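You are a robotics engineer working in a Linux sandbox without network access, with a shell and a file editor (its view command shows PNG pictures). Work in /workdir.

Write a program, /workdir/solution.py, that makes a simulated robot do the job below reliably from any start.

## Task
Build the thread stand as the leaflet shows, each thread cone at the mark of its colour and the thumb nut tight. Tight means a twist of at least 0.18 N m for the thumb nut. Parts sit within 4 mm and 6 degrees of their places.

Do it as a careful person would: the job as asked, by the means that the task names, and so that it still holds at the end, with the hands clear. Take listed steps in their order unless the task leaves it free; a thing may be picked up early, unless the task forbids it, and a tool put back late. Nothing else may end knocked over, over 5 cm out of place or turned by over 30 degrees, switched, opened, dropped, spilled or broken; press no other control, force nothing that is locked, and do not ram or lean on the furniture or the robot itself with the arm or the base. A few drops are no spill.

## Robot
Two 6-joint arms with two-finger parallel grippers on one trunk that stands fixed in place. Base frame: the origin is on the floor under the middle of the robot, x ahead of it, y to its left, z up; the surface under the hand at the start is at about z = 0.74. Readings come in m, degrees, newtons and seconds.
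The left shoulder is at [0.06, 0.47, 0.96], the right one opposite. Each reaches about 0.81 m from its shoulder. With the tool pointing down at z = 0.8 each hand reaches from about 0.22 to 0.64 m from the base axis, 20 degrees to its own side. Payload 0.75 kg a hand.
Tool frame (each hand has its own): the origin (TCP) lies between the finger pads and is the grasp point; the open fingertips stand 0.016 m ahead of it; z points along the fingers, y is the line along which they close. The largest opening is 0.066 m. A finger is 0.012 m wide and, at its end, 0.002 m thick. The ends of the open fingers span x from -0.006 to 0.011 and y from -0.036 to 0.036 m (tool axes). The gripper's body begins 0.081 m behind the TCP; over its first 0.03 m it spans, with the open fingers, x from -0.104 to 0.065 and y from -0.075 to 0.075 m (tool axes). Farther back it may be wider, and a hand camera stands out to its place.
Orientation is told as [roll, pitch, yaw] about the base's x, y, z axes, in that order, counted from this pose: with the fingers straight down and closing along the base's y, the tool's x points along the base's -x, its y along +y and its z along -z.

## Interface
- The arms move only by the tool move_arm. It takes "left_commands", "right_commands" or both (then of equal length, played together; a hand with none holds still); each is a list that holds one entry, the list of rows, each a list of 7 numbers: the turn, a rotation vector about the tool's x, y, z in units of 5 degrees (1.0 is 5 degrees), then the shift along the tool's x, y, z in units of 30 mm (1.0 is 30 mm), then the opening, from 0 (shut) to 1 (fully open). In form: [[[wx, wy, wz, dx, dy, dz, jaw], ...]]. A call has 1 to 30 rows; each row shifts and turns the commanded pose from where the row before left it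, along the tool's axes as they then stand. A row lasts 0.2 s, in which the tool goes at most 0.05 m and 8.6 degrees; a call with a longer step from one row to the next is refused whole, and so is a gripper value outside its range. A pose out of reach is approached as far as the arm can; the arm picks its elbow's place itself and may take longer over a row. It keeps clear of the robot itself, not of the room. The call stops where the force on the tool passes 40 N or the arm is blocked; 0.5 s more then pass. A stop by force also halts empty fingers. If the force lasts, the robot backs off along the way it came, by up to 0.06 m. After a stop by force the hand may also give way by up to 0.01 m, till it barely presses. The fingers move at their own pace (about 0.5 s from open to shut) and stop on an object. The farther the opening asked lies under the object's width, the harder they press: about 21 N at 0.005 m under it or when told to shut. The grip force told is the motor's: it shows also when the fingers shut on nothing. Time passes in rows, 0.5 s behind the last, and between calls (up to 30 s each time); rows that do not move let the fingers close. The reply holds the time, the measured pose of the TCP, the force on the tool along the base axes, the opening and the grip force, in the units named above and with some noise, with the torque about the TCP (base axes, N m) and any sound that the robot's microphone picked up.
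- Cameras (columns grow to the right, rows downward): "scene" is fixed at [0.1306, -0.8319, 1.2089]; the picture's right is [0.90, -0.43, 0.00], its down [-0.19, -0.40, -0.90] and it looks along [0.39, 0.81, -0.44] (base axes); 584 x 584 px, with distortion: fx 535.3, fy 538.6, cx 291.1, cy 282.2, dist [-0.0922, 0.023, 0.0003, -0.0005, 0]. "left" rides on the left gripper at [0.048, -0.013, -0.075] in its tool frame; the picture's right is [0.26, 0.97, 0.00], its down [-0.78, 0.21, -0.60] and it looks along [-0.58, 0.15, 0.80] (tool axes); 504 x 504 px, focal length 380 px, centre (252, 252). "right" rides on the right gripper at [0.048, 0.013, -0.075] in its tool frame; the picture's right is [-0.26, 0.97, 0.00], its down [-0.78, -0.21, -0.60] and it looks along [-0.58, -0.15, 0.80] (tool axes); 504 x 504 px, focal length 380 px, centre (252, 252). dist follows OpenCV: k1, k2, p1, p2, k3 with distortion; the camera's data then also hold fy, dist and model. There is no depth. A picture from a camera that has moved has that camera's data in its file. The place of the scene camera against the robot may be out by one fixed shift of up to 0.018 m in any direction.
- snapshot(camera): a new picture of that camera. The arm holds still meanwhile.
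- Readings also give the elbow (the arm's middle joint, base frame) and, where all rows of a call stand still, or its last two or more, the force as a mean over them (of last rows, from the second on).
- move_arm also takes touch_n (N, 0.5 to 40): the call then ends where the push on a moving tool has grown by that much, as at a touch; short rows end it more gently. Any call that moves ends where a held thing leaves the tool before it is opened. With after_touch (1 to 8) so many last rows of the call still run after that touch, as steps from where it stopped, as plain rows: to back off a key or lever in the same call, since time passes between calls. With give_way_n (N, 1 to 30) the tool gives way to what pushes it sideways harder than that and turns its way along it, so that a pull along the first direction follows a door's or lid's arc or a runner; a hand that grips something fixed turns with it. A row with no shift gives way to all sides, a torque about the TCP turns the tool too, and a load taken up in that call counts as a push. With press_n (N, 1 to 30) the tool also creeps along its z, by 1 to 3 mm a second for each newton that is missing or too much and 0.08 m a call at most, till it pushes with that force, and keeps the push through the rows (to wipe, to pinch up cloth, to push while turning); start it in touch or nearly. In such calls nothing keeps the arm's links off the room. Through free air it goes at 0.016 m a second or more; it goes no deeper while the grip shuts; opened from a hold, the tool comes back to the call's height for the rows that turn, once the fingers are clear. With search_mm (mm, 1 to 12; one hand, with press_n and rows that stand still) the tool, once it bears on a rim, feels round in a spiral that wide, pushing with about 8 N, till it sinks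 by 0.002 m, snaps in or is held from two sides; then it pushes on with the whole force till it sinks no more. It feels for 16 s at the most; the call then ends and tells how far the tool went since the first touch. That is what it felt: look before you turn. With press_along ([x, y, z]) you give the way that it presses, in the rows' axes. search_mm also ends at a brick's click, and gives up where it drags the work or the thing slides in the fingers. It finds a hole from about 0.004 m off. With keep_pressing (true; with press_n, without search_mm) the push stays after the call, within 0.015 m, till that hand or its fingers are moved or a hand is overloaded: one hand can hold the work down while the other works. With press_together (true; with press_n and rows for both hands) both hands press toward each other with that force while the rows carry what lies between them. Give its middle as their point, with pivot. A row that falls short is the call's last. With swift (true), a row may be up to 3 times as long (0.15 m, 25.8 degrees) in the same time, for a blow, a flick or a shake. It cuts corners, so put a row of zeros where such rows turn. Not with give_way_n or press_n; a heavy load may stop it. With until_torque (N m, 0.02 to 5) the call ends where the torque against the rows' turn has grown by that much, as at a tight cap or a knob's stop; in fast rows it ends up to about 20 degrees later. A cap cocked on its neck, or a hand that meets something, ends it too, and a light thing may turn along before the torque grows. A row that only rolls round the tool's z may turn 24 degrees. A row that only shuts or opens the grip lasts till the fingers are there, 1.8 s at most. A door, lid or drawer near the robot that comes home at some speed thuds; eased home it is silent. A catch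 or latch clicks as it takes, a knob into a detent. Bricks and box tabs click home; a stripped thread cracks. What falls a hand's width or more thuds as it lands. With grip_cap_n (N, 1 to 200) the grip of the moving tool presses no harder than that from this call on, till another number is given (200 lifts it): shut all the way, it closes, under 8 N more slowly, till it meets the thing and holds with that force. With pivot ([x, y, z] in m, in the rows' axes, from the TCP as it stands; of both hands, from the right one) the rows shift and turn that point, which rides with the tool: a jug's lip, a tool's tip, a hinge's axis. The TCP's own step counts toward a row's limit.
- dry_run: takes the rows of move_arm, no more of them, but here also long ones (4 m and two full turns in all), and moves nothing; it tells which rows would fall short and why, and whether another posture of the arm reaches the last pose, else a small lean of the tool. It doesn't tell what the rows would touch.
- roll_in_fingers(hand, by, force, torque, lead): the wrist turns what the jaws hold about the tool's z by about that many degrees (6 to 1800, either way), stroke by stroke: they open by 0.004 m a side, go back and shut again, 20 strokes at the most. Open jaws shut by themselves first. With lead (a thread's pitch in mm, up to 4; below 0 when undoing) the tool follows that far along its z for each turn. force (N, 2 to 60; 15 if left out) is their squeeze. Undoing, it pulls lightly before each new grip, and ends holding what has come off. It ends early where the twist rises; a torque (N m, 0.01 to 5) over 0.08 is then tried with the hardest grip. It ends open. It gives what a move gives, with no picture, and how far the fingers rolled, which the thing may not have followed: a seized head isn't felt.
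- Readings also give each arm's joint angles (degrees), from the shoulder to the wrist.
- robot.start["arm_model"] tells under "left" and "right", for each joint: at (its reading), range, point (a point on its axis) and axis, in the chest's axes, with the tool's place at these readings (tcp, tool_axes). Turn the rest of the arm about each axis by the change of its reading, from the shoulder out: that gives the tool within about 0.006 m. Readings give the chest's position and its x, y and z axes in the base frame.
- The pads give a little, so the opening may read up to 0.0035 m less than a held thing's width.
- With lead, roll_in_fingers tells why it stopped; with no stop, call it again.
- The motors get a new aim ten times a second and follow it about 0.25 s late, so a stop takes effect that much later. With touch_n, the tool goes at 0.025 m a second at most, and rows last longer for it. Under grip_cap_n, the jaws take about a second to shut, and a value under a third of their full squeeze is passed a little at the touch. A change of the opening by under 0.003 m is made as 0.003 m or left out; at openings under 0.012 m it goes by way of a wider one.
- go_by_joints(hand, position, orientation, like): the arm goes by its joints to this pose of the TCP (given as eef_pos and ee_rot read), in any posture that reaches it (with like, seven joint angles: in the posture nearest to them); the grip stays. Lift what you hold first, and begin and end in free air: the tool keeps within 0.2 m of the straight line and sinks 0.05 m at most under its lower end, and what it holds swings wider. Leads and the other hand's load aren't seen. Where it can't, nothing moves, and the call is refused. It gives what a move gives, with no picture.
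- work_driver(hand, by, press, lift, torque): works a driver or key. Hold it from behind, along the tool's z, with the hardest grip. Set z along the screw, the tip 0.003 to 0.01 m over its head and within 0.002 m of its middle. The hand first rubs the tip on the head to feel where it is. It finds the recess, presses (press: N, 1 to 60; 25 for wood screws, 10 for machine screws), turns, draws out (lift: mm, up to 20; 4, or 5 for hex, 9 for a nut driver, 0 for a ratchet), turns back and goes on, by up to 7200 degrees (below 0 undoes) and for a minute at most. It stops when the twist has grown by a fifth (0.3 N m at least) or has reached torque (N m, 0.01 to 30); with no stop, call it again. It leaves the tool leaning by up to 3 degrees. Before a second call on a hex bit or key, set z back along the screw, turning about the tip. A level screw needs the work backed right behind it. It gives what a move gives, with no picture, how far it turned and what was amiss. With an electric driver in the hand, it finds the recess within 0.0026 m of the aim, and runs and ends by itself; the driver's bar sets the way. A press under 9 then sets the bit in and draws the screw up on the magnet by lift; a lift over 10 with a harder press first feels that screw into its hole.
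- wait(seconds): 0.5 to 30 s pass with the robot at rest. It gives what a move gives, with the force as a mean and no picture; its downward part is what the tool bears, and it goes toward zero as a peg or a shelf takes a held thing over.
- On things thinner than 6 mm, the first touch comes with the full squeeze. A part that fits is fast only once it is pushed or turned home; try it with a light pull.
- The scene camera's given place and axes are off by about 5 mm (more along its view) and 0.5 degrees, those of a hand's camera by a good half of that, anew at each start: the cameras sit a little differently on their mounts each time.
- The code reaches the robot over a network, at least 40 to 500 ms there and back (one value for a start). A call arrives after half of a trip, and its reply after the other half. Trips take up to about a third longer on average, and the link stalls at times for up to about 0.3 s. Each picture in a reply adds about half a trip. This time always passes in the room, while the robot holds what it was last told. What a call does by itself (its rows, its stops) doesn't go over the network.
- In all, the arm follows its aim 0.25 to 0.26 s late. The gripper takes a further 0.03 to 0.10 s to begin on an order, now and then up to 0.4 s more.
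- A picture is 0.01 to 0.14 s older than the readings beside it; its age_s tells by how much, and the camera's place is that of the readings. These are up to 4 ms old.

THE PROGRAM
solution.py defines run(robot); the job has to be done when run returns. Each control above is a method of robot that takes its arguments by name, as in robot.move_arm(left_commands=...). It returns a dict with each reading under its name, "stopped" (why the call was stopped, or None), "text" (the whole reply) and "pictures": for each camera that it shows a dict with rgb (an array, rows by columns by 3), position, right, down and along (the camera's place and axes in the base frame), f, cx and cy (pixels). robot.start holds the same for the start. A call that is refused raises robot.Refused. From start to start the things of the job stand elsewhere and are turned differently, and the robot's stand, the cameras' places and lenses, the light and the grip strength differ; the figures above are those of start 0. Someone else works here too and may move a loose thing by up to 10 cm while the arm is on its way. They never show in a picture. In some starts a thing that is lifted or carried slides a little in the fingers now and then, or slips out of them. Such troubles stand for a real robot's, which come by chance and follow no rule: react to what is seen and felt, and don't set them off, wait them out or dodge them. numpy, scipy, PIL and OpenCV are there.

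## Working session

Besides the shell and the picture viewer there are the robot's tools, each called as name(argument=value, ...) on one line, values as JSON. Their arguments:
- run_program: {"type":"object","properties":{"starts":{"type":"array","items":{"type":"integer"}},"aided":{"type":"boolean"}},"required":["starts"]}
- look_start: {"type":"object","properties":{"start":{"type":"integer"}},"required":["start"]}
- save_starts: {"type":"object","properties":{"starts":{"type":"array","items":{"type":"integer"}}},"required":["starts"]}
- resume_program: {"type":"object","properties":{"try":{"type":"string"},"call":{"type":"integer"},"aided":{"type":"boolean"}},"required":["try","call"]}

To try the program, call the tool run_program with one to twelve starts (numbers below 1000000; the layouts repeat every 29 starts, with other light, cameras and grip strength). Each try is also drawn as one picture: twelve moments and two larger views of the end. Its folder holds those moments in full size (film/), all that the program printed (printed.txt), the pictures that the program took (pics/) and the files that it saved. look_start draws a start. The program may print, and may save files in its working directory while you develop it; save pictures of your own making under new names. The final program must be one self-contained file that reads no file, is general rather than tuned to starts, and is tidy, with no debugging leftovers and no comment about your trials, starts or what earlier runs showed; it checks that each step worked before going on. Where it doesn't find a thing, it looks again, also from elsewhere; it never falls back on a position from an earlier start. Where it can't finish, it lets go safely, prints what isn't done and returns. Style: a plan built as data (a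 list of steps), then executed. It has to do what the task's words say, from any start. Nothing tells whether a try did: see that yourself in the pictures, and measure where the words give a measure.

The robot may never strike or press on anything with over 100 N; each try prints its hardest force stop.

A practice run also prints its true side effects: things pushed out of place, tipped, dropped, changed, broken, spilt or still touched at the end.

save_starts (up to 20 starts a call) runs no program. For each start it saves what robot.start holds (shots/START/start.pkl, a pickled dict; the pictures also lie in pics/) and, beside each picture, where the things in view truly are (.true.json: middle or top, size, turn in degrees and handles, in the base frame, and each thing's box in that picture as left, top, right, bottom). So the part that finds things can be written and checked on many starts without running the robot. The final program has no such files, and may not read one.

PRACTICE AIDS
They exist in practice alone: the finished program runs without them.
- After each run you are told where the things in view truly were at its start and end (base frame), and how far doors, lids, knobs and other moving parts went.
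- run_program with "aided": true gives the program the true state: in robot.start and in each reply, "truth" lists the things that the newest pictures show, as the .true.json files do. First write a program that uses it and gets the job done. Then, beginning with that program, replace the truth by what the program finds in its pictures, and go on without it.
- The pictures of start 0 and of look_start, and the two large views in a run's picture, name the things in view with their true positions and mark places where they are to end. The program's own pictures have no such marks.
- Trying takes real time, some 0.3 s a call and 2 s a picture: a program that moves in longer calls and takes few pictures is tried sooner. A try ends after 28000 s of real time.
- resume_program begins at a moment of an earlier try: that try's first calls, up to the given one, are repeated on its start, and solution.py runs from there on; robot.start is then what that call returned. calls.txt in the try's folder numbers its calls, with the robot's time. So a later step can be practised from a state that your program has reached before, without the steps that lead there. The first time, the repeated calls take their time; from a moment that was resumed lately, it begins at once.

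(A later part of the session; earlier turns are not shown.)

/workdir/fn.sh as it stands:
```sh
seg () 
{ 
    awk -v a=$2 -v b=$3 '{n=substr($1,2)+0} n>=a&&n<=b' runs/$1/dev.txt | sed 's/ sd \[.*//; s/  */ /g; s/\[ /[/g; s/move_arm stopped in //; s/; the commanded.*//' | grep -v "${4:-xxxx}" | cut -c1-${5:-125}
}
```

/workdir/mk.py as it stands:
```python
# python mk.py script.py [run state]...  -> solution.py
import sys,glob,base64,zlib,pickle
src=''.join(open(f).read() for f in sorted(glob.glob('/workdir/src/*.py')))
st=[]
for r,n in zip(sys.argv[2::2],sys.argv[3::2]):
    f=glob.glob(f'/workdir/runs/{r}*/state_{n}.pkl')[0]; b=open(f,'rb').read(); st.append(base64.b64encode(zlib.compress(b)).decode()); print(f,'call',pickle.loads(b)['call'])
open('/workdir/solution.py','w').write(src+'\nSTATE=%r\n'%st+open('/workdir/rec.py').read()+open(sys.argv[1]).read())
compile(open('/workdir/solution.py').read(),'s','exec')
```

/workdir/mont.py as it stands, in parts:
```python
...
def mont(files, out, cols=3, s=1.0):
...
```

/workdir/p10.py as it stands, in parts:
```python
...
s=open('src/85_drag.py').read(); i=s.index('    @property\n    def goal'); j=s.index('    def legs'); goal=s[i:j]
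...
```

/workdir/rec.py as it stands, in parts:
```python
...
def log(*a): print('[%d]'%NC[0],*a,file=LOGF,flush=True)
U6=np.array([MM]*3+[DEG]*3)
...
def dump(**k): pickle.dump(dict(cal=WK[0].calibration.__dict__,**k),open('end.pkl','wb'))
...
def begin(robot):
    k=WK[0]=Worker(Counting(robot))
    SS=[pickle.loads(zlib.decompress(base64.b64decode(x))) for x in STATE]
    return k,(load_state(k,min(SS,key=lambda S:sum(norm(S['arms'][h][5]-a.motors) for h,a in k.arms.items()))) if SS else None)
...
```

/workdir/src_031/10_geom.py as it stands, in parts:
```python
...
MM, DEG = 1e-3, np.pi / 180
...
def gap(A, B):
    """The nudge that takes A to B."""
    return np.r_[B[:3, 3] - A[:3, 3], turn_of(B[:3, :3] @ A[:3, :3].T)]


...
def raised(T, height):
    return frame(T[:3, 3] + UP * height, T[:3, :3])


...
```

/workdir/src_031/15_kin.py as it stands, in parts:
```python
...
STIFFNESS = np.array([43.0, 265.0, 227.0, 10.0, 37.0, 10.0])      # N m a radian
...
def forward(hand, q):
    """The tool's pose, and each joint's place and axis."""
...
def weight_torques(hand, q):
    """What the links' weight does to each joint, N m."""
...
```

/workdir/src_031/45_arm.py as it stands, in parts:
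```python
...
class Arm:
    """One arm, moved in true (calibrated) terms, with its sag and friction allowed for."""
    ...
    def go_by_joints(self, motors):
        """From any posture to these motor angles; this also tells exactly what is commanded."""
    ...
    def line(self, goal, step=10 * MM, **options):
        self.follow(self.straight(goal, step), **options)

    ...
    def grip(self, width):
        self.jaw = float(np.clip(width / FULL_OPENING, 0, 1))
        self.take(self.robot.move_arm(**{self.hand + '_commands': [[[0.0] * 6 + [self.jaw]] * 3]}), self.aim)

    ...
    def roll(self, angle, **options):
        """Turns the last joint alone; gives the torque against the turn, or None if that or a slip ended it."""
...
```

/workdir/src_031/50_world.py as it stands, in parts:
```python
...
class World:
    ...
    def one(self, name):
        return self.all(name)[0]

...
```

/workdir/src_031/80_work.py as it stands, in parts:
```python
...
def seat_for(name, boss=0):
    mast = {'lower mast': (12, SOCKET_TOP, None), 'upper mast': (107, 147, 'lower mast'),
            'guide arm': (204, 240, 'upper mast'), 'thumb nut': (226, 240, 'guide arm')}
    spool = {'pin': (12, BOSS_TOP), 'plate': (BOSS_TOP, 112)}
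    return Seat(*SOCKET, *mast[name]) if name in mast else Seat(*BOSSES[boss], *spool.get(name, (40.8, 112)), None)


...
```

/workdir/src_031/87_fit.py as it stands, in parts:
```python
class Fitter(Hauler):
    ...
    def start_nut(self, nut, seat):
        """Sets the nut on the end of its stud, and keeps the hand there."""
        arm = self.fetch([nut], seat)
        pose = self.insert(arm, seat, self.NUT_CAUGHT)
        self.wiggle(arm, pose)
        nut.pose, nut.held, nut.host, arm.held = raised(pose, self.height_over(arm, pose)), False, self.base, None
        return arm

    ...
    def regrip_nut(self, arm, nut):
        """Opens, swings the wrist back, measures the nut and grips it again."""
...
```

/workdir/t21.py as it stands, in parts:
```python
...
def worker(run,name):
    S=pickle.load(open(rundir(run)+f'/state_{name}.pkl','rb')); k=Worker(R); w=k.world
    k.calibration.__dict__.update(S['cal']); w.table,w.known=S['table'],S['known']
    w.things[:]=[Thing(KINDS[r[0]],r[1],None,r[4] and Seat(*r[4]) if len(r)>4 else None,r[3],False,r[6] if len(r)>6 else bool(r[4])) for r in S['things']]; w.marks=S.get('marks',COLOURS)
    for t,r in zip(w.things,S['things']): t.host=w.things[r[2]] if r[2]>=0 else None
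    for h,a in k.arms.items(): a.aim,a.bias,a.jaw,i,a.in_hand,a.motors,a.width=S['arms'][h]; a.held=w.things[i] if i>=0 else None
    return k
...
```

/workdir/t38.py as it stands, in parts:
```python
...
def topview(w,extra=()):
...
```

```bash
cd /workdir && . ./fn.sh; for s in 14 15 16; do echo == $s; awk '/STEP 23/{f=1} f' runs/031_start$s/dev.txt | grep -v "likeliest\|alone\| fit \| held " | sed 's/  */ /g; s/\[ /[/g; s/move_arm stopped in //; s/; the commanded.*//' | cut -c1-110 | sed -n '7,24p'; done; seg 031_start12 896 935 "likeliest\|alone" 110
```

```text
== 14
[760] width 28.2 in hand [2.2 0. 24.4]
[767] settle 4 calls miss 0.5 [0.1 0.5 1.2 -0.1 0. 0.2]
[768] line short [-0.8 -0.1 -0.8 -0.1 0. 0.1] F [3.3 5.7 7.8]
[769] line short [-0.8 -0.2 -2.8 -0.1 0. -0. ] F [5.6 6.6 6. ]
[770] inserted at 6.9
[771] wiggle 6.9 -> 6.7
[777] settle 3 calls miss 1.0 [-0.2 1. 0.3 -0.6 0.7 0.2]
[780] roll 230 0.13
[784] settle 1 calls miss 0.5 [0.5 0.1 -0.3 -0.1 0.1 0.1]
[787] roll 230 0.17
[791] settle 1 calls miss 0.9 [0.8 0.2 0.5 0.3 -0.3 0. ]
[794] roll 230 0.1
[800] settle 3 calls miss 0.3 [0. -0.3 0.9 0.2 -0.1 -0.1]
[803] roll 230 0.15
[806] settle 0 calls miss 0.5 [-0.4 -0.3 -1. -0.6 -0.2 0. ]
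[809] roll 230 0.15
[813] settle 1 calls miss 0.8 [0.3 -0.6 -0.1 -0.3 0. -0.2]
[815] roll 230 0.11
== 15
[758] width 28.2 in hand [2.8 -0. 24.2]
[764] settle 4 calls miss 0.9 [-0.1 1. 0.5 -0.3 0. 0. ]
[765] line short [-0.5 -0.9 -0.7 -0.2 0.2 0.1] F [4.3 4.2 6.6]
[766] line short [-0.2 -1.3 -2.7 -0.5 0.2 -0.1] F [7.7 7.8 8.3]
[767] inserted at 7.2
[768] wiggle 7.2 -> 7.0
[774] settle 3 calls miss 0.5 [-0.1 -0.4 -0.5 -0.4 0.4 0.1]
[777] roll 230 0.09
[781] settle 1 calls miss 0.4 [0.2 0.4 -0.5 -0.3 0.3 0.1]
[784] roll 230 0.13
[789] settle 2 calls miss 0.8 [0.1 -0.7 0.3 -0.2 0.2 0. ]
[792] roll 230 0.13
[799] settle 4 calls miss 1.0 [-0.9 0.4 0.3 -0.2 -0. -0. ]
[802] roll 230 0.15
[806] settle 1 calls miss 0.3 [0.3 0.1 1. -0.2 0.1 -0. ]
[808] roll 230 0.11
[812] settle 1 calls miss 0.2 [-0.2 0.1 -0.7 0.1 -0.2 0. ]
[814] roll 230 0.14
== 16
[726] width 28.0 in hand [-0.7 -0. 22.7]
[730] line short [2.6 -3.7 1.7 -0.5 -0.7 -0.3] F [-11.1 -13.7 -6.3]
[737] settle 7 calls miss 0.3 [-0.1 -0.1 -1. -0.3 0.1 0.1]
[738] line short [-1.3 -0.3 -2.2 -0.4 0.4 0.1] F [5.9 6.5 1.6]
[739] line short [-1.9 0.2 -2.3 -0.2 0.5 0.2] F [4.2 3.7 5. ]
[740] inserted at 6.5
[741] wiggle 6.5 -> 6.8
[747] settle 3 calls miss 0.9 [-0.3 0.8 -0.3 0.3 0.1 0.1]
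[750] roll 230 0.12
[753] settle 0 calls miss 0.8 [0.8 -0.4 -0.3 0.3 0.2 -0. ]
[756] roll 230 0.16
[759] settle 0 calls miss 0.9 [0.6 -0.7 0.1 0.4 0.2 -0. ]
[762] roll 230 0.12
[768] settle 3 calls miss 0.7 [-0.1 -0.6 0.3 -0.3 0.3 -0. ]
[771] roll 230 0.11
[778] settle 4 calls miss 0.2 [-0.2 -0.1 0.8 -0. -0. -0.1]
[780] roll 230 0.13
[787] settle 4 calls miss 0.8 [-0.8 -0.1 2.2 0.2 0.1 0.1]
[896] PRINT thumb nut: the fingers missed the thumb nut
[906] CLIPPED ['right hand out of reach, approached as far as the arm can: row 1 (row 1: the arm is stretched;
[906] trouble in follow : the right arm was at the end of its reach
[906] trouble in settle : the right arm was at the end of its reach
[906] PRINT thumb nut: the right arm was at the end of its reach
[911] settle 1 calls miss 0.7 [-0.2 0.8 -0.1 -0.5 0.2 -0.2]
[912] line short [-3.3 -0.8 3.1 -0.6 0.5 -0. ] F [1.6 1.5 0.7]
[917] settle 2 calls miss 1.0 [-0.9 -0.3 -0.8 -0. 0. 0. ]
[920] roll 230 0.11
[924] settle 1 calls miss 0.6 [-0. 0.6 0.7 0.5 -0.4 -0. ]
[927] roll 230 0.13
[932] settle 2 calls miss 0.2 [-0.1 0.2 0.7 0. -0.1 0.3]
[935] roll 230 0.12
```

```bash
cd /workdir && cat > e21.py <<'E'
_note=Arm.note
def note(s,reply,aim):
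    _note(s,reply,aim)
    sag=-weight_torques(s.hand,s.motors)/STIFFNESS
    log('   call',s.hand,'res',(s.aim-s.motors-sag)/DEG,'cart',gap(forward(s.hand,s.motors)[0],forward(s.hand,s.aim-sag)[0])/U6,'bias',s.bias/DEG,'J',reply['right_joint angles'],'|',[l for l in reply['text'].split('\n') if ':' not in l[:24] or not l.startswith(('left','right','chest','t:'))])
Arm.note=note
def run(robot):
    k,done=begin(robot)
    nut=k.world.one('thumb nut'); seat=seat_for('thumb nut')
    try:
        arm=k.start_nut(nut,seat)
        k.regrip_nut(arm,nut)
        arm.roll(230*DEG,until_torque=.2)
        arm.grip(.044)
        arm.line(raised(arm.pose,.025),5*MM,free=False)
        log('resync'); arm.go_by_joints(arm.aim); log(arm.reply['text'])
        log('resync'); arm.go_by_joints(arm.aim)
    except Exception: log(traceback.format_exc())
    dump()
E
python mk.py e21.py 031_start13 s23
```

```text
/workdir/runs/031_start13/state_s23.pkl call 801
```

resume_program(try="031_start13", call=801)

```text
start 13: the program ran to its end; ended at 1654 s after 40 calls; force stops 0; side effects: none; picture: runs/032_start13/film.png
truly, at the start (base frame, m): thread stand base middle [0.55, 0.058, 0.768], turned -88.0 degrees; spool pin middle [0.596, -0.184, 0.796], turned -90.0 degrees; spool plate middle [0.391, -0.397, 0.744], turned -139.0 degrees; cone holder middle [0.427, 0.233, 0.759], turned 178.0 degrees; blue thread cone middle [0.593, 0.352, 0.795], turned 117.0 degrees; spool pin middle [0.596, -0.219, 0.796], turned -90.0 degrees; spool plate middle [0.338, -0.3, 0.744], turned -32.0 degrees; cone holder middle [0.51, 0.35, 0.759], turned -118.0 degrees; orange thread cone middle [0.712, 0.317, 0.795], turned -70.0 degrees; spool pin middle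 [0.596, -0.254, 0.796], turned -90.0 degrees; spool plate middle [0.398, -0.183, 0.744], turned -41.0 degrees; cone holder middle [0.745, 0.413, 0.759], turned -4.0 degrees; red thread cone middle [0.545, 0.267, 0.795], turned -173.0 degrees; spool pin middle [0.596, -0.289, 0.796], turned -90.0 degrees; spool plate middle [0.469, -0.308, 0.744], turned 77.0 degrees; cone holder middle [0.368, 0.256, 0.759], turned -156.0 degrees
truly, at the end (base frame, m): thread stand base middle [0.37, -0.082, 0.768], turned -88.0 degrees; spool plate middle [0.359, -0.12, 0.776], turned -116.0 degrees; blue thread cone middle [0.355, 0.027, 0.836], turned 72.0 degrees; orange thread cone middle [0.358, -0.046, 0.836], turned -115.0 degrees; spool plate middle [0.353, 0.029, 0.776], turned -30.0 degrees; red thread cone middle [0.361, -0.119, 0.836], turned 173.0 degrees; spool plate middle [0.363, -0.194, 0.776], turned 110.0 degrees; green thread cone middle [0.365, -0.192, 0.836], turned 36.0 degrees; lower mast middle [0.415, -0.08, 0.82], turned -88.0 degrees; upper mast middle [0.414, -0.081, 0.914], turned 2.0 degrees; thread guide middle [0.387, -0.082, 0.955], turned -88.0 degrees; thumb nut middle [0.413, -0.081, 0.98], turned 20.0 degrees; pin block middle [0.586, -0.284, 0.754], turned -89.0 degrees; leaflet middle [0.744, 0.045, 0.873], turned -90.0 degrees
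```

```bash
cd /workdir; sed 's/  */ /g; s/\[ /[/g' runs/032_start13/dev.txt | sed 's/ J \[.*\] |/ |/' | awk '{n=substr($1,2)+0} n>=816 || $0 !~ /^\[/' | cut -c1-260
```

```text
[816] call right res [0.1 0.1 -1.5 0.1 1. -0.2] cart [0.1 1.4 7.6 0.4 -0.3 0.3] bias [0.4 0. -1.3 0.2 1.1 0.1] | ["right joints allow a turn about the tool's z of: [220.0, -130.0]"]
[817] held v1 True sup 0.74 n 45 [0.7 -0. -0. ] [-0. -2. 0.] 
[817] fit base v1 True sup 0.66 n 278 [1.4 -0.5 -0.7 -0.1 -0.5 -0.1]
[818] call right res [0.3 1.9 -2.3 0.2 1.6 0. ] cart [-0.1 4.4 -5.3 -0.7 0.9 0.3] bias [0. 0.3 -1.5 0.2 1.1 0. ] | ["right joints allow a turn about the tool's z of: [220.0, -130.0]"]
[819] call right res [-0. 1.9 -2.4 0.2 1.9 -0.3] cart [1. 2.1 -5.2 -0.9 1.1 0.3] bias [0. 1. -1.5 0.3 1.5 -0.1] | ["right joints allow a turn about the tool's z of: [220.0, -130.0]"]
[820] call right res [0. 1.8 -2.1 0.3 1.6 -0. ] cart [0.6 2.7 -5.9 -0.8 1.1 0.1] bias [0. 1.2 -1.5 0.2 1.5 -0.1] | ["right joints allow a turn about the tool's z of: [220.0, -130.0]"]
[821] call right res [-0. 1.9 -2.8 0.6 1.8 -0.1] cart [1.4 4. -2.8 -0.3 1. 0.1] bias [0. 1.3 -1.5 0.3 1.5 -0.1] | ["right joints allow a turn about the tool's z of: [220.0, -130.0]"]
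[822] call right res [0. 2. -2.8 0.7 1.8 -0.1] cart [0.9 4.5 -3.3 -0.3 1.2 0.2] bias [0. 1.4 -1.5 0.4 1.5 -0.1] | ["right joints allow a turn about the tool's z of: [220.0, -130.0]"]
[823] call right res [0. 2.1 -2.9 0.7 1.9 -0.1] cart [0.5 4.5 -4. -0.4 1.3 0.2] bias [0. 1.5 -1.5 0.5 1.5 -0.1] | ["right joints allow a turn about the tool's z of: [220.0, -130.0]"]
[824] call right res [0. 2.1 -2.8 0.7 1.9 -0.1] cart [0.6 4.5 -4.4 -0.4 1.3 0.2] bias [0. 1.5 -1.5 0.5 1.5 -0.1] | ["right joints allow a turn about the tool's z of: [220.0, -130.0]"]
[824] settle 7 calls miss 2.3 [1.4 1.7 4.1 0.3 -0.2 0. ]
[825] call right res [0.1 2. -1.1 0.4 1.3 -0.3] cart [-1.5 1.4 -13.1 -1.4 1.8 0.4] bias [0. 1.5 -1.5 0.6 1.5 -0.1] | ["right joints allow a turn about the tool's z of: [220.0, -130.0]"]
[825] line short [0.4 -0.1 -0.6 -0.1 -0.2 0. ] F [3.8 3.3 11.4]
[826] call right res [0. 1.5 -0.7 0.2 1. -0.1] cart [-0.9 0.3 -10.3 -1.2 1.4 0.1] bias [0. 1.5 -1.5 0.6 1.5 -0.1] | ["right joints allow a turn about the tool's z of: [220.0, -130.0]"]
[826] line short [0.3 -0.4 -2.6 -0.2 -0.2 0. ] F [8.5 8.3 12.6]
[827] held v2 True sup 0.73 n 45 [0.3 0. -0.2] [0. -1.6 -0. ] 
[827] inserted at 7.1
[828] call right res [0.4 1.2 -0.7 0.4 1.1 0.1] cart [-4.2 2.2 -7.2 -1. 1.3 0.3] bias [0. 1.5 -1.5 0.6 1.5 -0.1] | ["right joints allow a turn about the tool's z of: [220.0, -130.0]"]
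[828] wiggle 7.1 -> 4.7
[829] call right res [0.2 1.2 -1.9 0.4 1.3 0. ] cart [-0.7 3.6 -1. -0.2 0.7 0.2] bias [0. 1.5 -1.5 0.6 1.5 -0.1] | ["right joints allow a turn about the tool's z of: [220.0, -130.0]"]
[830] call right res [0.1 1.1 -2.1 0.4 1.5 -0.6] cart [-0.3 3.3 0.3 -0.2 0.6 0.8] bias [0. 1.5 -1.5 0.6 1.5 -0.1] | ["right joints allow a turn about the tool's z of: [320.0, -20.0]"]
[831] alone thumb nut v3 True sup 0.65 n 55 [1.3 -0.1 3.1 0. 0. 0. ]
[832] call right res [0.2 1.8 -3.1 0.1 1.7 0. ] cart [1.7 4.9 0. -0.2 0.3 0. ] bias [0. 1.5 -1.5 0.6 1.5 -0.1] | ["right joints allow a turn about the tool's z of: [320.0, -20.0]"]
[833] call right res [-0.1 2.1 -3.6 0.3 2.2 -0.5] cart [2.6 3.4 -0.6 -0.4 0.8 0.3] bias [-0. 1.4 -1.5 0.3 1.5 -0.1] | ["right joints allow a turn about the tool's z of: [320.0, -20.0]"]
[834] call right res [-0.3 2. -3.4 0.6 1.9 -0.7] cart [3.9 2.7 -0.4 0. 0.8 0.2] bias [-0. 1.5 -1.5 0.4 1.5 -0.2] | ["right joints allow a turn about the tool's z of: [320.0, -20.0]"]
[835] call right res [-0.4 2.1 -3.6 0.6 2.1 -0.8] cart [3.9 2.6 -0.6 -0.1 0.8 0.3] bias [-0.1 1.5 -1.5 0.4 1.5 -0.4] | ["right joints allow a turn about the tool's z of: [320.0, -20.0]"]
[835] settle 4 calls miss 4.0 [2.8 2.8 8. 0.1 -0.1 0.2]
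[836] call right res [-0.3 2.1 -3.6 0.6 2.1 -0.4] cart [3.7 2.5 -0.6 -0.1 0.9 -0.1] bias [-0.1 1.5 -1.5 0.5 1.5 -0.5] | ["right joints allow a turn about the tool's z of: [320.0, -20.0]"]
[837] call right res [-0.2 1.4 -2.4 0.4 1.7 0.5] cart [1.6 1.3 -0.2 -0.2 0.7 -0.8] bias [-0.1 1.5 -1.5 0.5 1.5 -0.5] | ["right joints allow a turn about the tool's z of: [90.0, -250.0]"]
[837] roll 230 0.14
[838] call right res [-0.2 1.4 -2.5 0.3 1.8 0.2] cart [1.4 1.2 -0.1 -0.3 0.7 -0.5] bias [-0.1 1.5 -1.5 0.5 1.5 -0.5] | ["right joints allow a turn about the tool's z of: [90.0, -250.0]"]
[839] call right res [-0.1 2.4 -4. 0.4 2.1 -0.2] cart [2.8 4.4 -1.3 -0. 0.6 0.1] bias [-0.1 1.5 -1.5 0.5 1.5 -0.5] | ["right joints allow a turn about the tool's z of: [90.0, -250.0]"]
[839] line short [2.9 3.3 7.6 0.9 -0.9 -0.3] F [-11.9 -14.3 -6.3]
[839] resync
[840] call right res [-0.1 1.1 -1.4 0.4 0.6 -0.3] cart [1. 1.9 -3.5 -0. 0.6 0.2] bias [-0.1 1.5 -1.5 0.5 1.5 -0.5] | []
[840] t: 1653.4
left_eef_pos: [0.3016, 0.4553, 1.0517]
left_ee_rot: [3.2, -1.9, 1.6]
left_force: [1.0, -0.1, 0.3]
left_torque: [-0.01, 0.0, -0.01]
left_width: 0.066
left_grasp_force: 0.0
left_joint angles: [6.3, -23.2, 0.0, 114.7, -3.4, 87.0, 8.1]
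left_elbow: [-0.0029, 0.477, 1.259]
right_eef_pos: [0.4149, -0.0807, 1.0038]
right_ee_rot: [-2.4, -3.7, -32.4]
right_force: [-13.6, -14.1, -6.2]
right_torque: [0.05, -0.03, -0.06]
right_width: 0.0436
right_grasp_force: 0.1
right_joint angles: [49.2, 39.7, 0.0, 40.8, -4.1, 101.4, 80.9]
right_elbow: [0.215, -0.2911, 1.1529]
chest position: [0.0001, 0.0003, 0.9601]
chest axes: [[1.0, 0.0, 0.0], [0.0, 1.0, 0.0], [0.0, 0.0, 1.0]]
[840] resync
[841] call right res [-0.1 1.1 -1.2 0.4 0.6 -0.3] cart [0.9 1.8 -3.6 -0. 0.6 0.2] bias [-0.1 1.5 -1.5 0.5 1.5 -0.5] | []
```

```bash
cd /workdir
cat src/60_find.py; python - <<'E'
from t38 import *
ims=[]
for run,st in (('031_start20','s2'),('031_start20','cleared'),('031_start23','s2'),('031_start23','s4')):
    k=worker(run,st); ims.append(topview(k.world)[80:640,80:1320])
mont(ims,'v/a.png',2,.65)
E
```

```text
# ------------------------------------------------------------------ finding things

ON_TABLE = spread(10, 1.0, 0.3, 8)
FOUND, SURE = 0.55, 0.68     # shares of a part's edges that have to show where they are expected
PITCH = 3 * MM


def locate(view, shape, guess, off=12 * MM, cov=ON_TABLE):
    """Fits a part that is expected within `off` of a guess."""
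    reach = int(np.clip(off * view.focal / norm(view.pose[:3, 3] - guess[:3, 3]), 6, 60))
    return Fit(view, shape, guess, cov, view.sweep(shape, guess, reach)[0])


def best_views(views, shape, pose):
    """Up to three pictures that show most of a part."""
    sizes = [view.outline(shape, pose)[4].sum() for view in views]
    return [views[i] for i in np.argsort(sizes)[::-1][:3] if sizes[i] > max(14, 0.45 * max(sizes))]


def agreement(views, shape, pose):
    return float(np.mean(sorted(Fit(view, shape, pose, spread(2, 1, 0.3, 1)).support for view in views)[-2:]))


def confirm(views, shape, guess, off=12 * MM):
    """Fits a part that rests on the table; gives the support that it has in the pictures, and its pose."""
    views = best_views(views, shape, guess)
    if not views:
        return 0.0, guess
    best = max((locate(view, shape, guess, off) for view in views), key=lambda fit: fit.count * fit.support)
    return agreement(views, shape, best.pose), best.pose


def triangulate(views, shape, guess):
    """The same for a part that may lean on something: each picture narrows down what the last left open."""
    views, slides = best_views(views, shape, guess), np.arange(-30, 31)[:, None] * MM
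    if len(views) < 2:
        return 0.0, guess
    fit = locate(views[0], shape, guess, 8 * MM, spread(8, 7, 8, 8))
    for view in views[1:] + views[:1]:
        fit = Fit(view, shape, fit.pose, fit.cov + spread(0.3, 0.3, 0.3, 0.3), reaches=(8, 5, 3, 2, 1.5))
    scores = sum(view.scan(shape, fit.pose, slides * fit.pose[:3, 2]) for view in views)
    fit.pose = fit.pose @ frame(slides[scores.argmax()] * UP)
    for view in views:
        fit = Fit(view, shape, fit.pose, fit.cov + spread(0.5, 0.5, 0.5, 0.5))
    return agreement(views, shape, fit.pose), fit.pose


def unexplained(view, area):
    """A picture that is blind outside an area of the table, and along the edges of the things that are known."""
    pixels = cells(np.arange(2, SIZE, 4), np.arange(2, SIZE, 4), 0)[:, 1::-1]
    points = view.at_height(pixels, TABLE + 0.035)
    inside = view.shows(points) & ((points[:, :2] > area[0]) & (points[:, :2] < area[1])).all(1)
    blind = np.kron(~inside.reshape(SIZE // 4, -1), np.ones((4, 4), np.uint8))
    for shape, pose in view.screens:
        for uv in view.outline(shape, pose)[1]:
            cv2.circle(blind, np.int32(np.round(uv)), 3, 1, -1)
    rest = copy(view)
    rest.blind, rest.maps = view.blind | (blind > 0), {}
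    return rest


def rods(view, kind, middle, count):
    """The ends, in pixels, of the likeliest pairs of lines that a slender part's shaft may have drawn."""
    steps = np.arange(-0.22, 0.22, MM)
    spots = view.project(cells(middle[0] + steps, middle[1] + steps, TABLE + 0.02)).reshape(len(steps), -1, 2)
    slopes = np.array([sample(slope, spots) for slope in view.slopes()]) * ((spots > 0) & (spots < SIZE)).all(2)
    side, (best, angles) = abs(kind.shape.data[0, :2]).max() / MM, np.zeros((2, *spots.shape[:2]), np.float32)
    x, y = np.ogrid[-50:51, -50:51]
    for angle in np.arange(90) * 2 * DEG:
        c, s = np.cos(angle), np.sin(angle)
        drawn = (c * np.gradient(spots, axis=0) + s * np.gradient(spots, axis=1)).reshape(-1, 2)
        slope = np.take_along_axis(slopes, heading(drawn[:, ::-1] * [1, -1]).reshape(1, *best.shape), 0)[0]
        along = np.sign(47 - abs(x * c + y * s))
        lines = [np.float32(ramp(abs(y * c - x * s - offset), 1.8, 0.6) * along) for offset in (-side, side)]
        score = np.minimum(*(cv2.filter2D(slope, -1, line) for line in lines))
        angles[score > best], best = angle, np.maximum(score, best)
    for _ in range(count):
        i, j = np.unravel_index(best.argmax(), best.shape)
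        cv2.circle(best, (int(j), int(i)), 25, 0, -1)
        centre = [middle[0] + steps[i], middle[1] + steps[j], TABLE + 0.02]
        yield view.project(centre + np.outer([-0.047, 0.047], rot_z(angles[i, j])[:, 0]))


def fallen_rods(views, kind):
    """Poses at which a slender part may lie, on the table or across what stands there."""
    slides = np.arange(-24, 25, 2)[:, None] * MM
    for view, others in [(view, [other for other in views if other is not view]) for view in views[-2:]]:
        for ends in rods(view, kind, view.at_height([SIZE / 2, SIZE / 3], TABLE), 3):
            options = []
            for heights, order in product(product((5, 16, 26, 36), repeat=2), (1, -1) if kind.turns else (1,)):
                foot, head = (view.at_height(end, TABLE + h * MM) for end, h in zip(ends[::order], heights))
                pose = laid((foot + head) / 2 - 0.048 * unit(head - foot), head - foot)
                scores = sum(seer.scan(kind.shape, pose, slides * pose[:3, 2]) for seer in [view] + others[-3:])
                options.append((scores.max(), pose @ frame(slides[scores.argmax()] * UP)))
            yield max(options, key=first)[1]


def hunches(views, kind, area, count, rest=np.eye(4), yaws=None, solids=None):
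    """Poses at which a map of the table, as drawn from the pictures, shows a part's colour and cross-section.

    `rest` is the part's pose over the table, before it is turned and shifted.
    """
    level = carry(rest, UP * kind.level * MM)[2]
    span = int(norm(carry(rest, kind.shape.data[:, :3])[:, :2], axis=1).max() / PITCH) + 5
    xs, ys = (np.arange(a - 5 * PITCH, b + 5 * PITCH, PITCH) for a, b in zip(*area))
    grid = cells(xs, ys, TABLE + level)
    total, seen = np.zeros((2, len(grid)))
    for view in views:
        framed = view.frames(grid)
        sight = view.pose[:3, 3] - grid[framed]
        weight = ramp(unit(sight)[:, 2], 0.35, 0.7) / (sight ** 2).sum(1)
        total[framed] += weight * sample(view.paint(kind.paint), view.project(grid[framed]))
        seen[framed] += weight
    painted = ((total + 0.1) / (seen + 0.5)).reshape(len(xs), -1).astype(np.float32)
    if yaws is None:
        yaws = np.arange(0, 2 * np.pi / kind.turns, min(2 / span, 0.4)) if kind.turns else [0]
    offsets, scores = np.arange(-span, span + 1) * PITCH, []
    for yaw in yaws:
        spots = carry(inv(rest), cells(offsets, offsets, level) @ rot_z(yaw))
        away = clearance(np.c_[spots, np.zeros(len(spots))], solids or kind.shape.solids).reshape(len(offsets), -1)
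        inside, ring = away <= 0, (away > 4 * MM) & (away < 12 * MM)
        scores.append(cv2.filter2D(painted, -1, np.float32(inside / inside.sum() - ring / ring.sum())))
    best, score, found = np.argmax(scores, 0), np.max(scores, 0), []
    score[:5] = score[-5:] = score[:, :5] = score[:, -5:] = 0
    while len(found) < count and score.max() > 0.12:
        i, j = np.unravel_index(score.argmax(), score.shape)
        found.append(frame([xs[i], ys[j], TABLE], rot_z(yaws[best[i, j]])) @ rest)
        score[np.hypot(*np.ogrid[-i:len(xs) - i, -j:len(ys) - j]) < 7] = 0
    return found


def fit_base(view, guess, reach=40):
    """Fits the base in a picture whose camera may still be off by some degrees."""
    shape, eye, axis, best = KINDS['base'].shape, view.pose[:3, 3], view.pose[:3, 2], None
    for depth, roll in [(d, r) for d in (0, -0.012, 0.012) for r in (0, -3, 3)]:
        start = nudged(frame(eye), np.r_[axis * depth, axis * roll * DEG]) @ frame(-eye) @ guess
        start = view.sweep(shape, start, reach, 2, level=False)[0]
        fit = Fit(view, shape, guess, spread(30, 1, 0.1, 8), start, (8, 6, 5, 4, 3, 2, 1.5, 1.2, 1.2))
        if best is None or fit.support > best.support:
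            best = fit
        if best.support > 0.82:
            break
    return best


def search_base(view):
    shape = KINDS['base'].shape
    grid = cells(np.arange(0.28, 0.7, 0.06), np.arange(-0.2, 0.33, 0.06), TABLE)
    grid = grid[view.frames(grid + 12 * MM * UP)]
    found = [view.sweep(shape, frame(p, rot_z(yaw * DEG)), 40, 2.5) for p in grid for yaw in range(-15, 16, 6)]
    found = [item for item in found if view.outline(shape, item[0])[4].sum() > 120]
    fits = [fit_base(view, pose, 12) for pose, _ in sorted(found, key=lambda item: -item[1])[:4]]
    return max(fits, key=lambda fit: fit.support, default=None)


def table_outline(views):
    """The corners of the rectangle in which the pictures show wood."""
    xs, ys = np.arange(0.1, 1.0, 0.004), np.arange(-0.75, 0.85, 0.004)
    grid = cells(xs, ys, TABLE)
    votes, seen = np.zeros(len(grid)), np.zeros(len(grid))
    for view in views:
        shown = view.frames(grid) & (unit(view.pose[:3, 3] - grid)[:, 2] > 0.4)
        votes += shown * (sample(view.paint('table'), view.project(grid)) - 0.45)
        seen += shown
    wood = (votes / np.maximum(seen, 1)).reshape(len(xs), len(ys))

    def edge(values, profile, length):
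        return values[np.argmax(np.convolve(profile, np.ones(round(length / 0.004)), 'valid'))] - 0.002

    front = edge(xs, wood[:, (abs(ys) > 0.2) & (abs(ys) < 0.5)].sum(1), TABLE_SIZE[0])
    right = edge(ys, wood[(xs > front) & (xs < front + TABLE_SIZE[0])].sum(0), TABLE_SIZE[1])
    return np.array([front, right]), np.array([front, right]) + TABLE_SIZE
```

View /workdir/v/a.png

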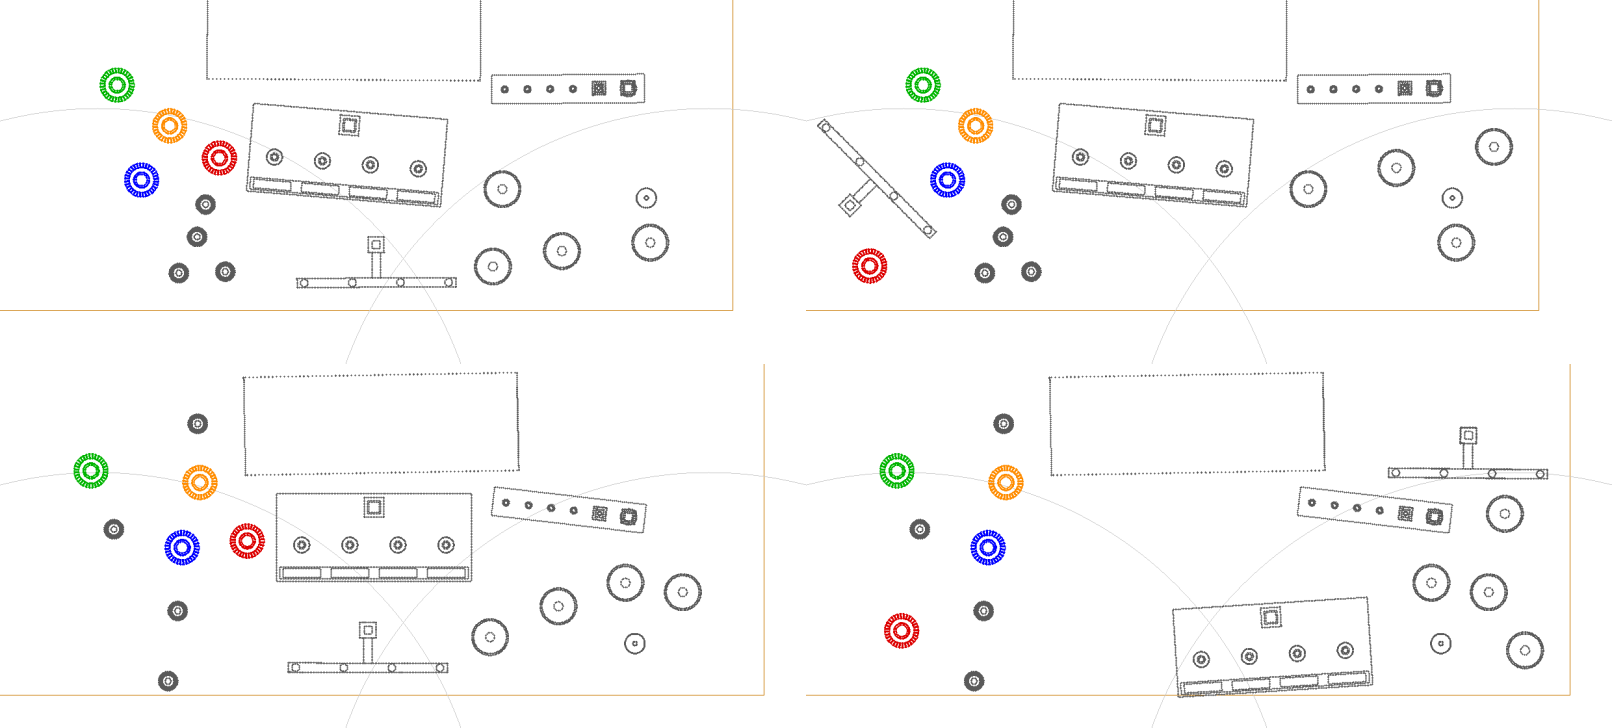

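```bash
cd /workdir && cat src/20_shape.py | sed -n 1,127p; sed -n 1,110p src/10_geom.py; cat p1.py | head -20
```

```text
# ------------------------------------------------------------------ edge models

def circle(radius, z, x=0.0, y=0.0, n=32):
    a = (np.arange(n) + 0.5) * 2 * np.pi / n
    return np.c_[x + radius * np.cos(a), y + radius * np.sin(a), np.full(n, z)]


def oblong(dx, dy, z, x=0.0, y=0.0):
    return np.array([[x + a * dx / 2, y + b * dy / 2, z]
                     for a, b in ((1, 1), (-1, 1), (-1, -1), (1, -1))])


Solid = namedtuple('Solid', 'pose half round')


def box(least, most):
    least, most = np.array(least), np.array(most)
    return Solid(frame((least + most) / 2), (most - least) / 2, False)


def clearance(balls, solids):
    """For each ball (x, y, z, radius), the room between it and the nearest box or cylinder."""
    room = np.full(len(balls), 0.1)
    least, most = balls[:, :3].min(0) - 0.1, balls[:, :3].max(0) + 0.1
    for pose, half, round_ in solids:
        extent = abs(pose[:3, :3]) @ half
        if (pose[:3, 3] + extent > least).all() and (pose[:3, 3] - extent < most).all():
            p = abs((balls[:, :3] - pose[:3, 3]) @ pose[:3, :3])
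            d = np.c_[np.hypot(p[:, 0], p[:, 1]), p[:, 2]] - half[1:] if round_ else p - half
            room = np.minimum(room, norm(np.maximum(d, 0), axis=1) + np.minimum(d.max(1), 0) - balls[:, 3])
    return room


class Shape:
    """Points on the edges of a part, and the convex blocks that hide them; built in mm."""

    def __init__(self, pitch=2.0):
        self.pitch, self.blocks, self.solids = pitch, [], []
        self.data, self.paint = np.zeros((0, 18)), np.zeros(0, 'U8')

    def edge(self, a, b, face1, face2, out, paint, limb=False, sunk=0.0):
        n = max(1, round(norm(b - a) / self.pitch))
        points = a + (np.arange(n)[:, None] + 0.5) / n * (b - a)
        rest = np.r_[unit(b - a), face1, face2, out, limb, sunk * MM, norm(b - a) / n * MM]
        self.data = np.r_[self.data, np.c_[points * MM, np.tile(rest, (n, 1))]]
        self.paint = np.r_[self.paint, [paint] * n]

    def block(self, low, high, paint, edges='bst'):
        """A convex block between two outlines.

        `edges` names those that show: b(ottom), s(ide), t(op), or T for a rounded top edge.
        """
        low2, high2 = np.roll(low, -1, 0), np.roll(high, -1, 0)
        sides = unit(np.cross(low2 - low, high - low))
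        for i, side in enumerate(sides):
            if 'b' in edges:
                self.edge(low[i], low2[i], side, -UP, side - UP, paint)
            if 't' in edges.lower():
                self.edge(high[i], high2[i], side, UP, side + UP, paint, limb='T' in edges)
            if 's' in edges:
                self.edge(low[i], high[i], side, sides[i - 1], side + sides[i - 1], paint,
                          limb=len(low) > 8)
        faces = np.r_[sides, [UP, -UP]]
        self.blocks.append((faces, (faces * np.r_[low, high[:1], low[:1]]).sum(1) * MM))
        least, most = np.r_[low, high].min(0) * MM, np.r_[low, high].max(0) * MM
        self.solids.append(Solid(frame((least + most) / 2), (most - least) / 2, len(low) > 8))
        return self

    def hull(self, corners, paint):
        """A convex block around some corners, of which only the silhouette shows."""
        hull = ConvexHull(corners)
        faces = hull.equations[:, :3]
        for i, (ends, neighbours) in enumerate(zip(hull.simplices, hull.neighbors)):
            for k, j in enumerate(neighbours):
                if i < j and faces[i] @ faces[j] < 0.995:
                    self.edge(*corners[np.delete(ends, k)], faces[i], faces[j], faces[i] + faces[j], paint, True)
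        self.blocks.append((faces, -hull.equations[:, 3] * MM))
        return self

    def mark(self, outline, paint, inside=True, sunk=0.0):
        """An outline on an upward face, with `paint` inside it or around it."""
        for a, b in zip(outline, np.roll(outline, -1, 0)):
            out = unit(np.cross(b - a, UP)) * (1 if inside else -1)
            self.edge(a, b, UP, UP, out, paint, sunk=sunk)
        return self

    def add(self, other, pose):
        """Takes in another shape at a pose."""
        R, data = pose[:3, :3], other.data.copy()
        data[:, :15] = (data[:, :15].reshape(-1, 5, 3) @ R.T).reshape(-1, 15)
        data[:, :3] += pose[:3, 3]
        self.data, self.paint = np.r_[self.data, data], np.r_[self.paint, other.paint]
        self.blocks += [(faces @ R.T, offsets + faces @ R.T @ pose[:3, 3]) for faces, offsets in other.blocks]
        self.solids += other.solids_at(pose)
        return self

    def solids_at(self, pose):
        return [Solid(pose @ s.pose, s.half, s.round) for s in self.solids]

    def balls(self, radius=2 * MM):
        """Small balls over the part's edges, to test it against other things."""
        points = self.data[:, :3]
        points = points[np.unique(np.round(points / (9 * MM)), axis=0, return_index=True)[1]]
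        return np.c_[points, np.full(len(points), radius)]

    def hides(self, eye, points):
        ray = points - eye
        hidden = np.zeros(len(points), bool)
        least, most = self.data[:, :3].min(0), self.data[:, :3].max(0)
        near = norm(np.cross(unit(ray), (least + most) / 2 - eye), axis=1) < norm(most - least) / 2 + 0.01
        for faces, offsets in self.blocks if near.any() else ():
            rate = ray[near] @ faces.T
            t = (offsets - 0.1 * MM - faces @ eye) / np.where(abs(rate) < 1e-12, 1e-12, rate)
            enter = np.where(rate < 0, t, 0).max(1)
            leave = np.where(rate < 0, 1, t).min(1)
            hidden[near] |= enter < np.minimum(leave, 1)
        return hidden

    def seen_from(self, eye):
        """Indices of the edge points that an eye (in the part's frame) sees."""
        sight = unit(eye - self.data[:, :3])
        one, two = ((sight * self.data[:, i:i + 3]).sum(1) for i in (6, 9))
        shown = np.where(self.data[:, 15] > 0, one * two < 0, np.maximum(one, two) > 0.03)
        index = np.flatnonzero(shown)
        return index[~self.hides(eye, self.data[index, :3] + self.data[index, 16:17] * UP)]

from collections import namedtuple
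from contextlib import suppress
from copy import copy
from dataclasses import dataclass
from itertools import islice, permutations, product
from operator import itemgetter

import cv2
import numpy as np
from scipy.spatial import ConvexHull
from scipy.spatial.transform import Rotation

# ------------------------------------------------------------------ geometry

MM, DEG = 1e-3, np.pi / 180
UP = np.array([0.0, 0.0, 1.0])
TABLE, TABLE_SIZE = 0.74, np.array([0.545, 1.2])
FINGERS_DOWN = np.diag([-1.0, 1.0, -1.0])
norm, inv, first = np.linalg.norm, np.linalg.inv, itemgetter(0)


def unit(v):
    return v / np.maximum(norm(v, axis=-1, keepdims=True), 1e-12)


def turn(vector):
    return cv2.Rodrigues(np.array(vector, float))[0]


def turn_of(R):
    return Rotation.from_matrix(R).as_rotvec()


def rot_y(a):
    c, s = np.cos(a), np.sin(a)
    return np.array([[c, 0, s], [0, 1, 0], [-s, 0, c]])


def rot_z(a):
    c, s = np.cos(a), np.sin(a)
    return np.array([[c, -s, 0], [s, c, 0], [0, 0, 1]])


def frame(p=(0, 0, 0), R=np.eye(3)):
    T = np.eye(4)
    T[:3, :3], T[:3, 3] = R, p
    return T


def carry(T, points):
    return np.asarray(points) @ T[:3, :3].T + T[:3, 3]


def carry_balls(T, balls):
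    return np.c_[carry(T, balls[:, :3]), balls[:, 3]]


def nudged(T, x):
    """T shifted by x[:3] and turned about its own origin by x[3:], in the outer axes."""
    return frame(T[:3, 3] + x[:3], turn(x[3:6]) @ T[:3, :3])


def gap(A, B):
    """The nudge that takes A to B."""
    return np.r_[B[:3, 3] - A[:3, 3], turn_of(B[:3, :3] @ A[:3, :3].T)]


def apart(A, B):
    """How unlike two poses are, in metres."""
    return norm(gap(A, B) * [1, 1, 1, 0.1, 0.1, 0.1])


def raised(T, height):
    return frame(T[:3, 3] + UP * height, T[:3, :3])


def yaw_of(T):
    return np.arctan2(-T[0, 1], T[1, 1])


def levelled(T, z=TABLE):
    return frame([*T[:2, 3], z], rot_z(yaw_of(T)))


def laid(p, axis):
    """A pose at p whose z runs along an axis and whose y is level."""
    return frame(p, rot_z(np.arctan2(axis[1], axis[0])) @ rot_y(np.arccos(unit(axis)[2])))


def cells(xs, ys, z):
    return np.stack(np.broadcast_arrays(xs[:, None], ys, z), -1).reshape(-1, 3)


def wrap(a, period=2 * np.pi):
    return (a + period / 2) % period - period / 2


def skew(v):
    return np.array([[0, -v[2], v[1]], [v[2], 0, -v[0]], [-v[1], v[0], 0]])


def lever(arm):
    """Maps a nudge at one point to the nudge at a point `arm` away from it."""
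    return np.block([[np.eye(3), -skew(arm)], [np.zeros((3, 3)), np.eye(3)]])


def spread(xy, z, lean, yaw):
    """Covariance of a pose from its deviations in mm and degrees."""
    return np.diag(np.array([xy * MM, xy * MM, z * MM, lean * DEG, lean * DEG, yaw * DEG]) ** 2)

import re
def sub(f,a,b,n=1):
    p='/workdir/src/'+f; s=open(p).read(); assert s.count(a)>=1,(f,a); assert n==0 or s.count(a)==n,(f,a,s.count(a)); open(p,'w').write(s.replace(a,b))
def between(f,a,b,new):
    p='/workdir/src/'+f; s=open(p).read(); i=s.index(a); j=s.index(b,i+1) if b else len(s); open(p,'w').write(s[:i]+new+s[j:])
```

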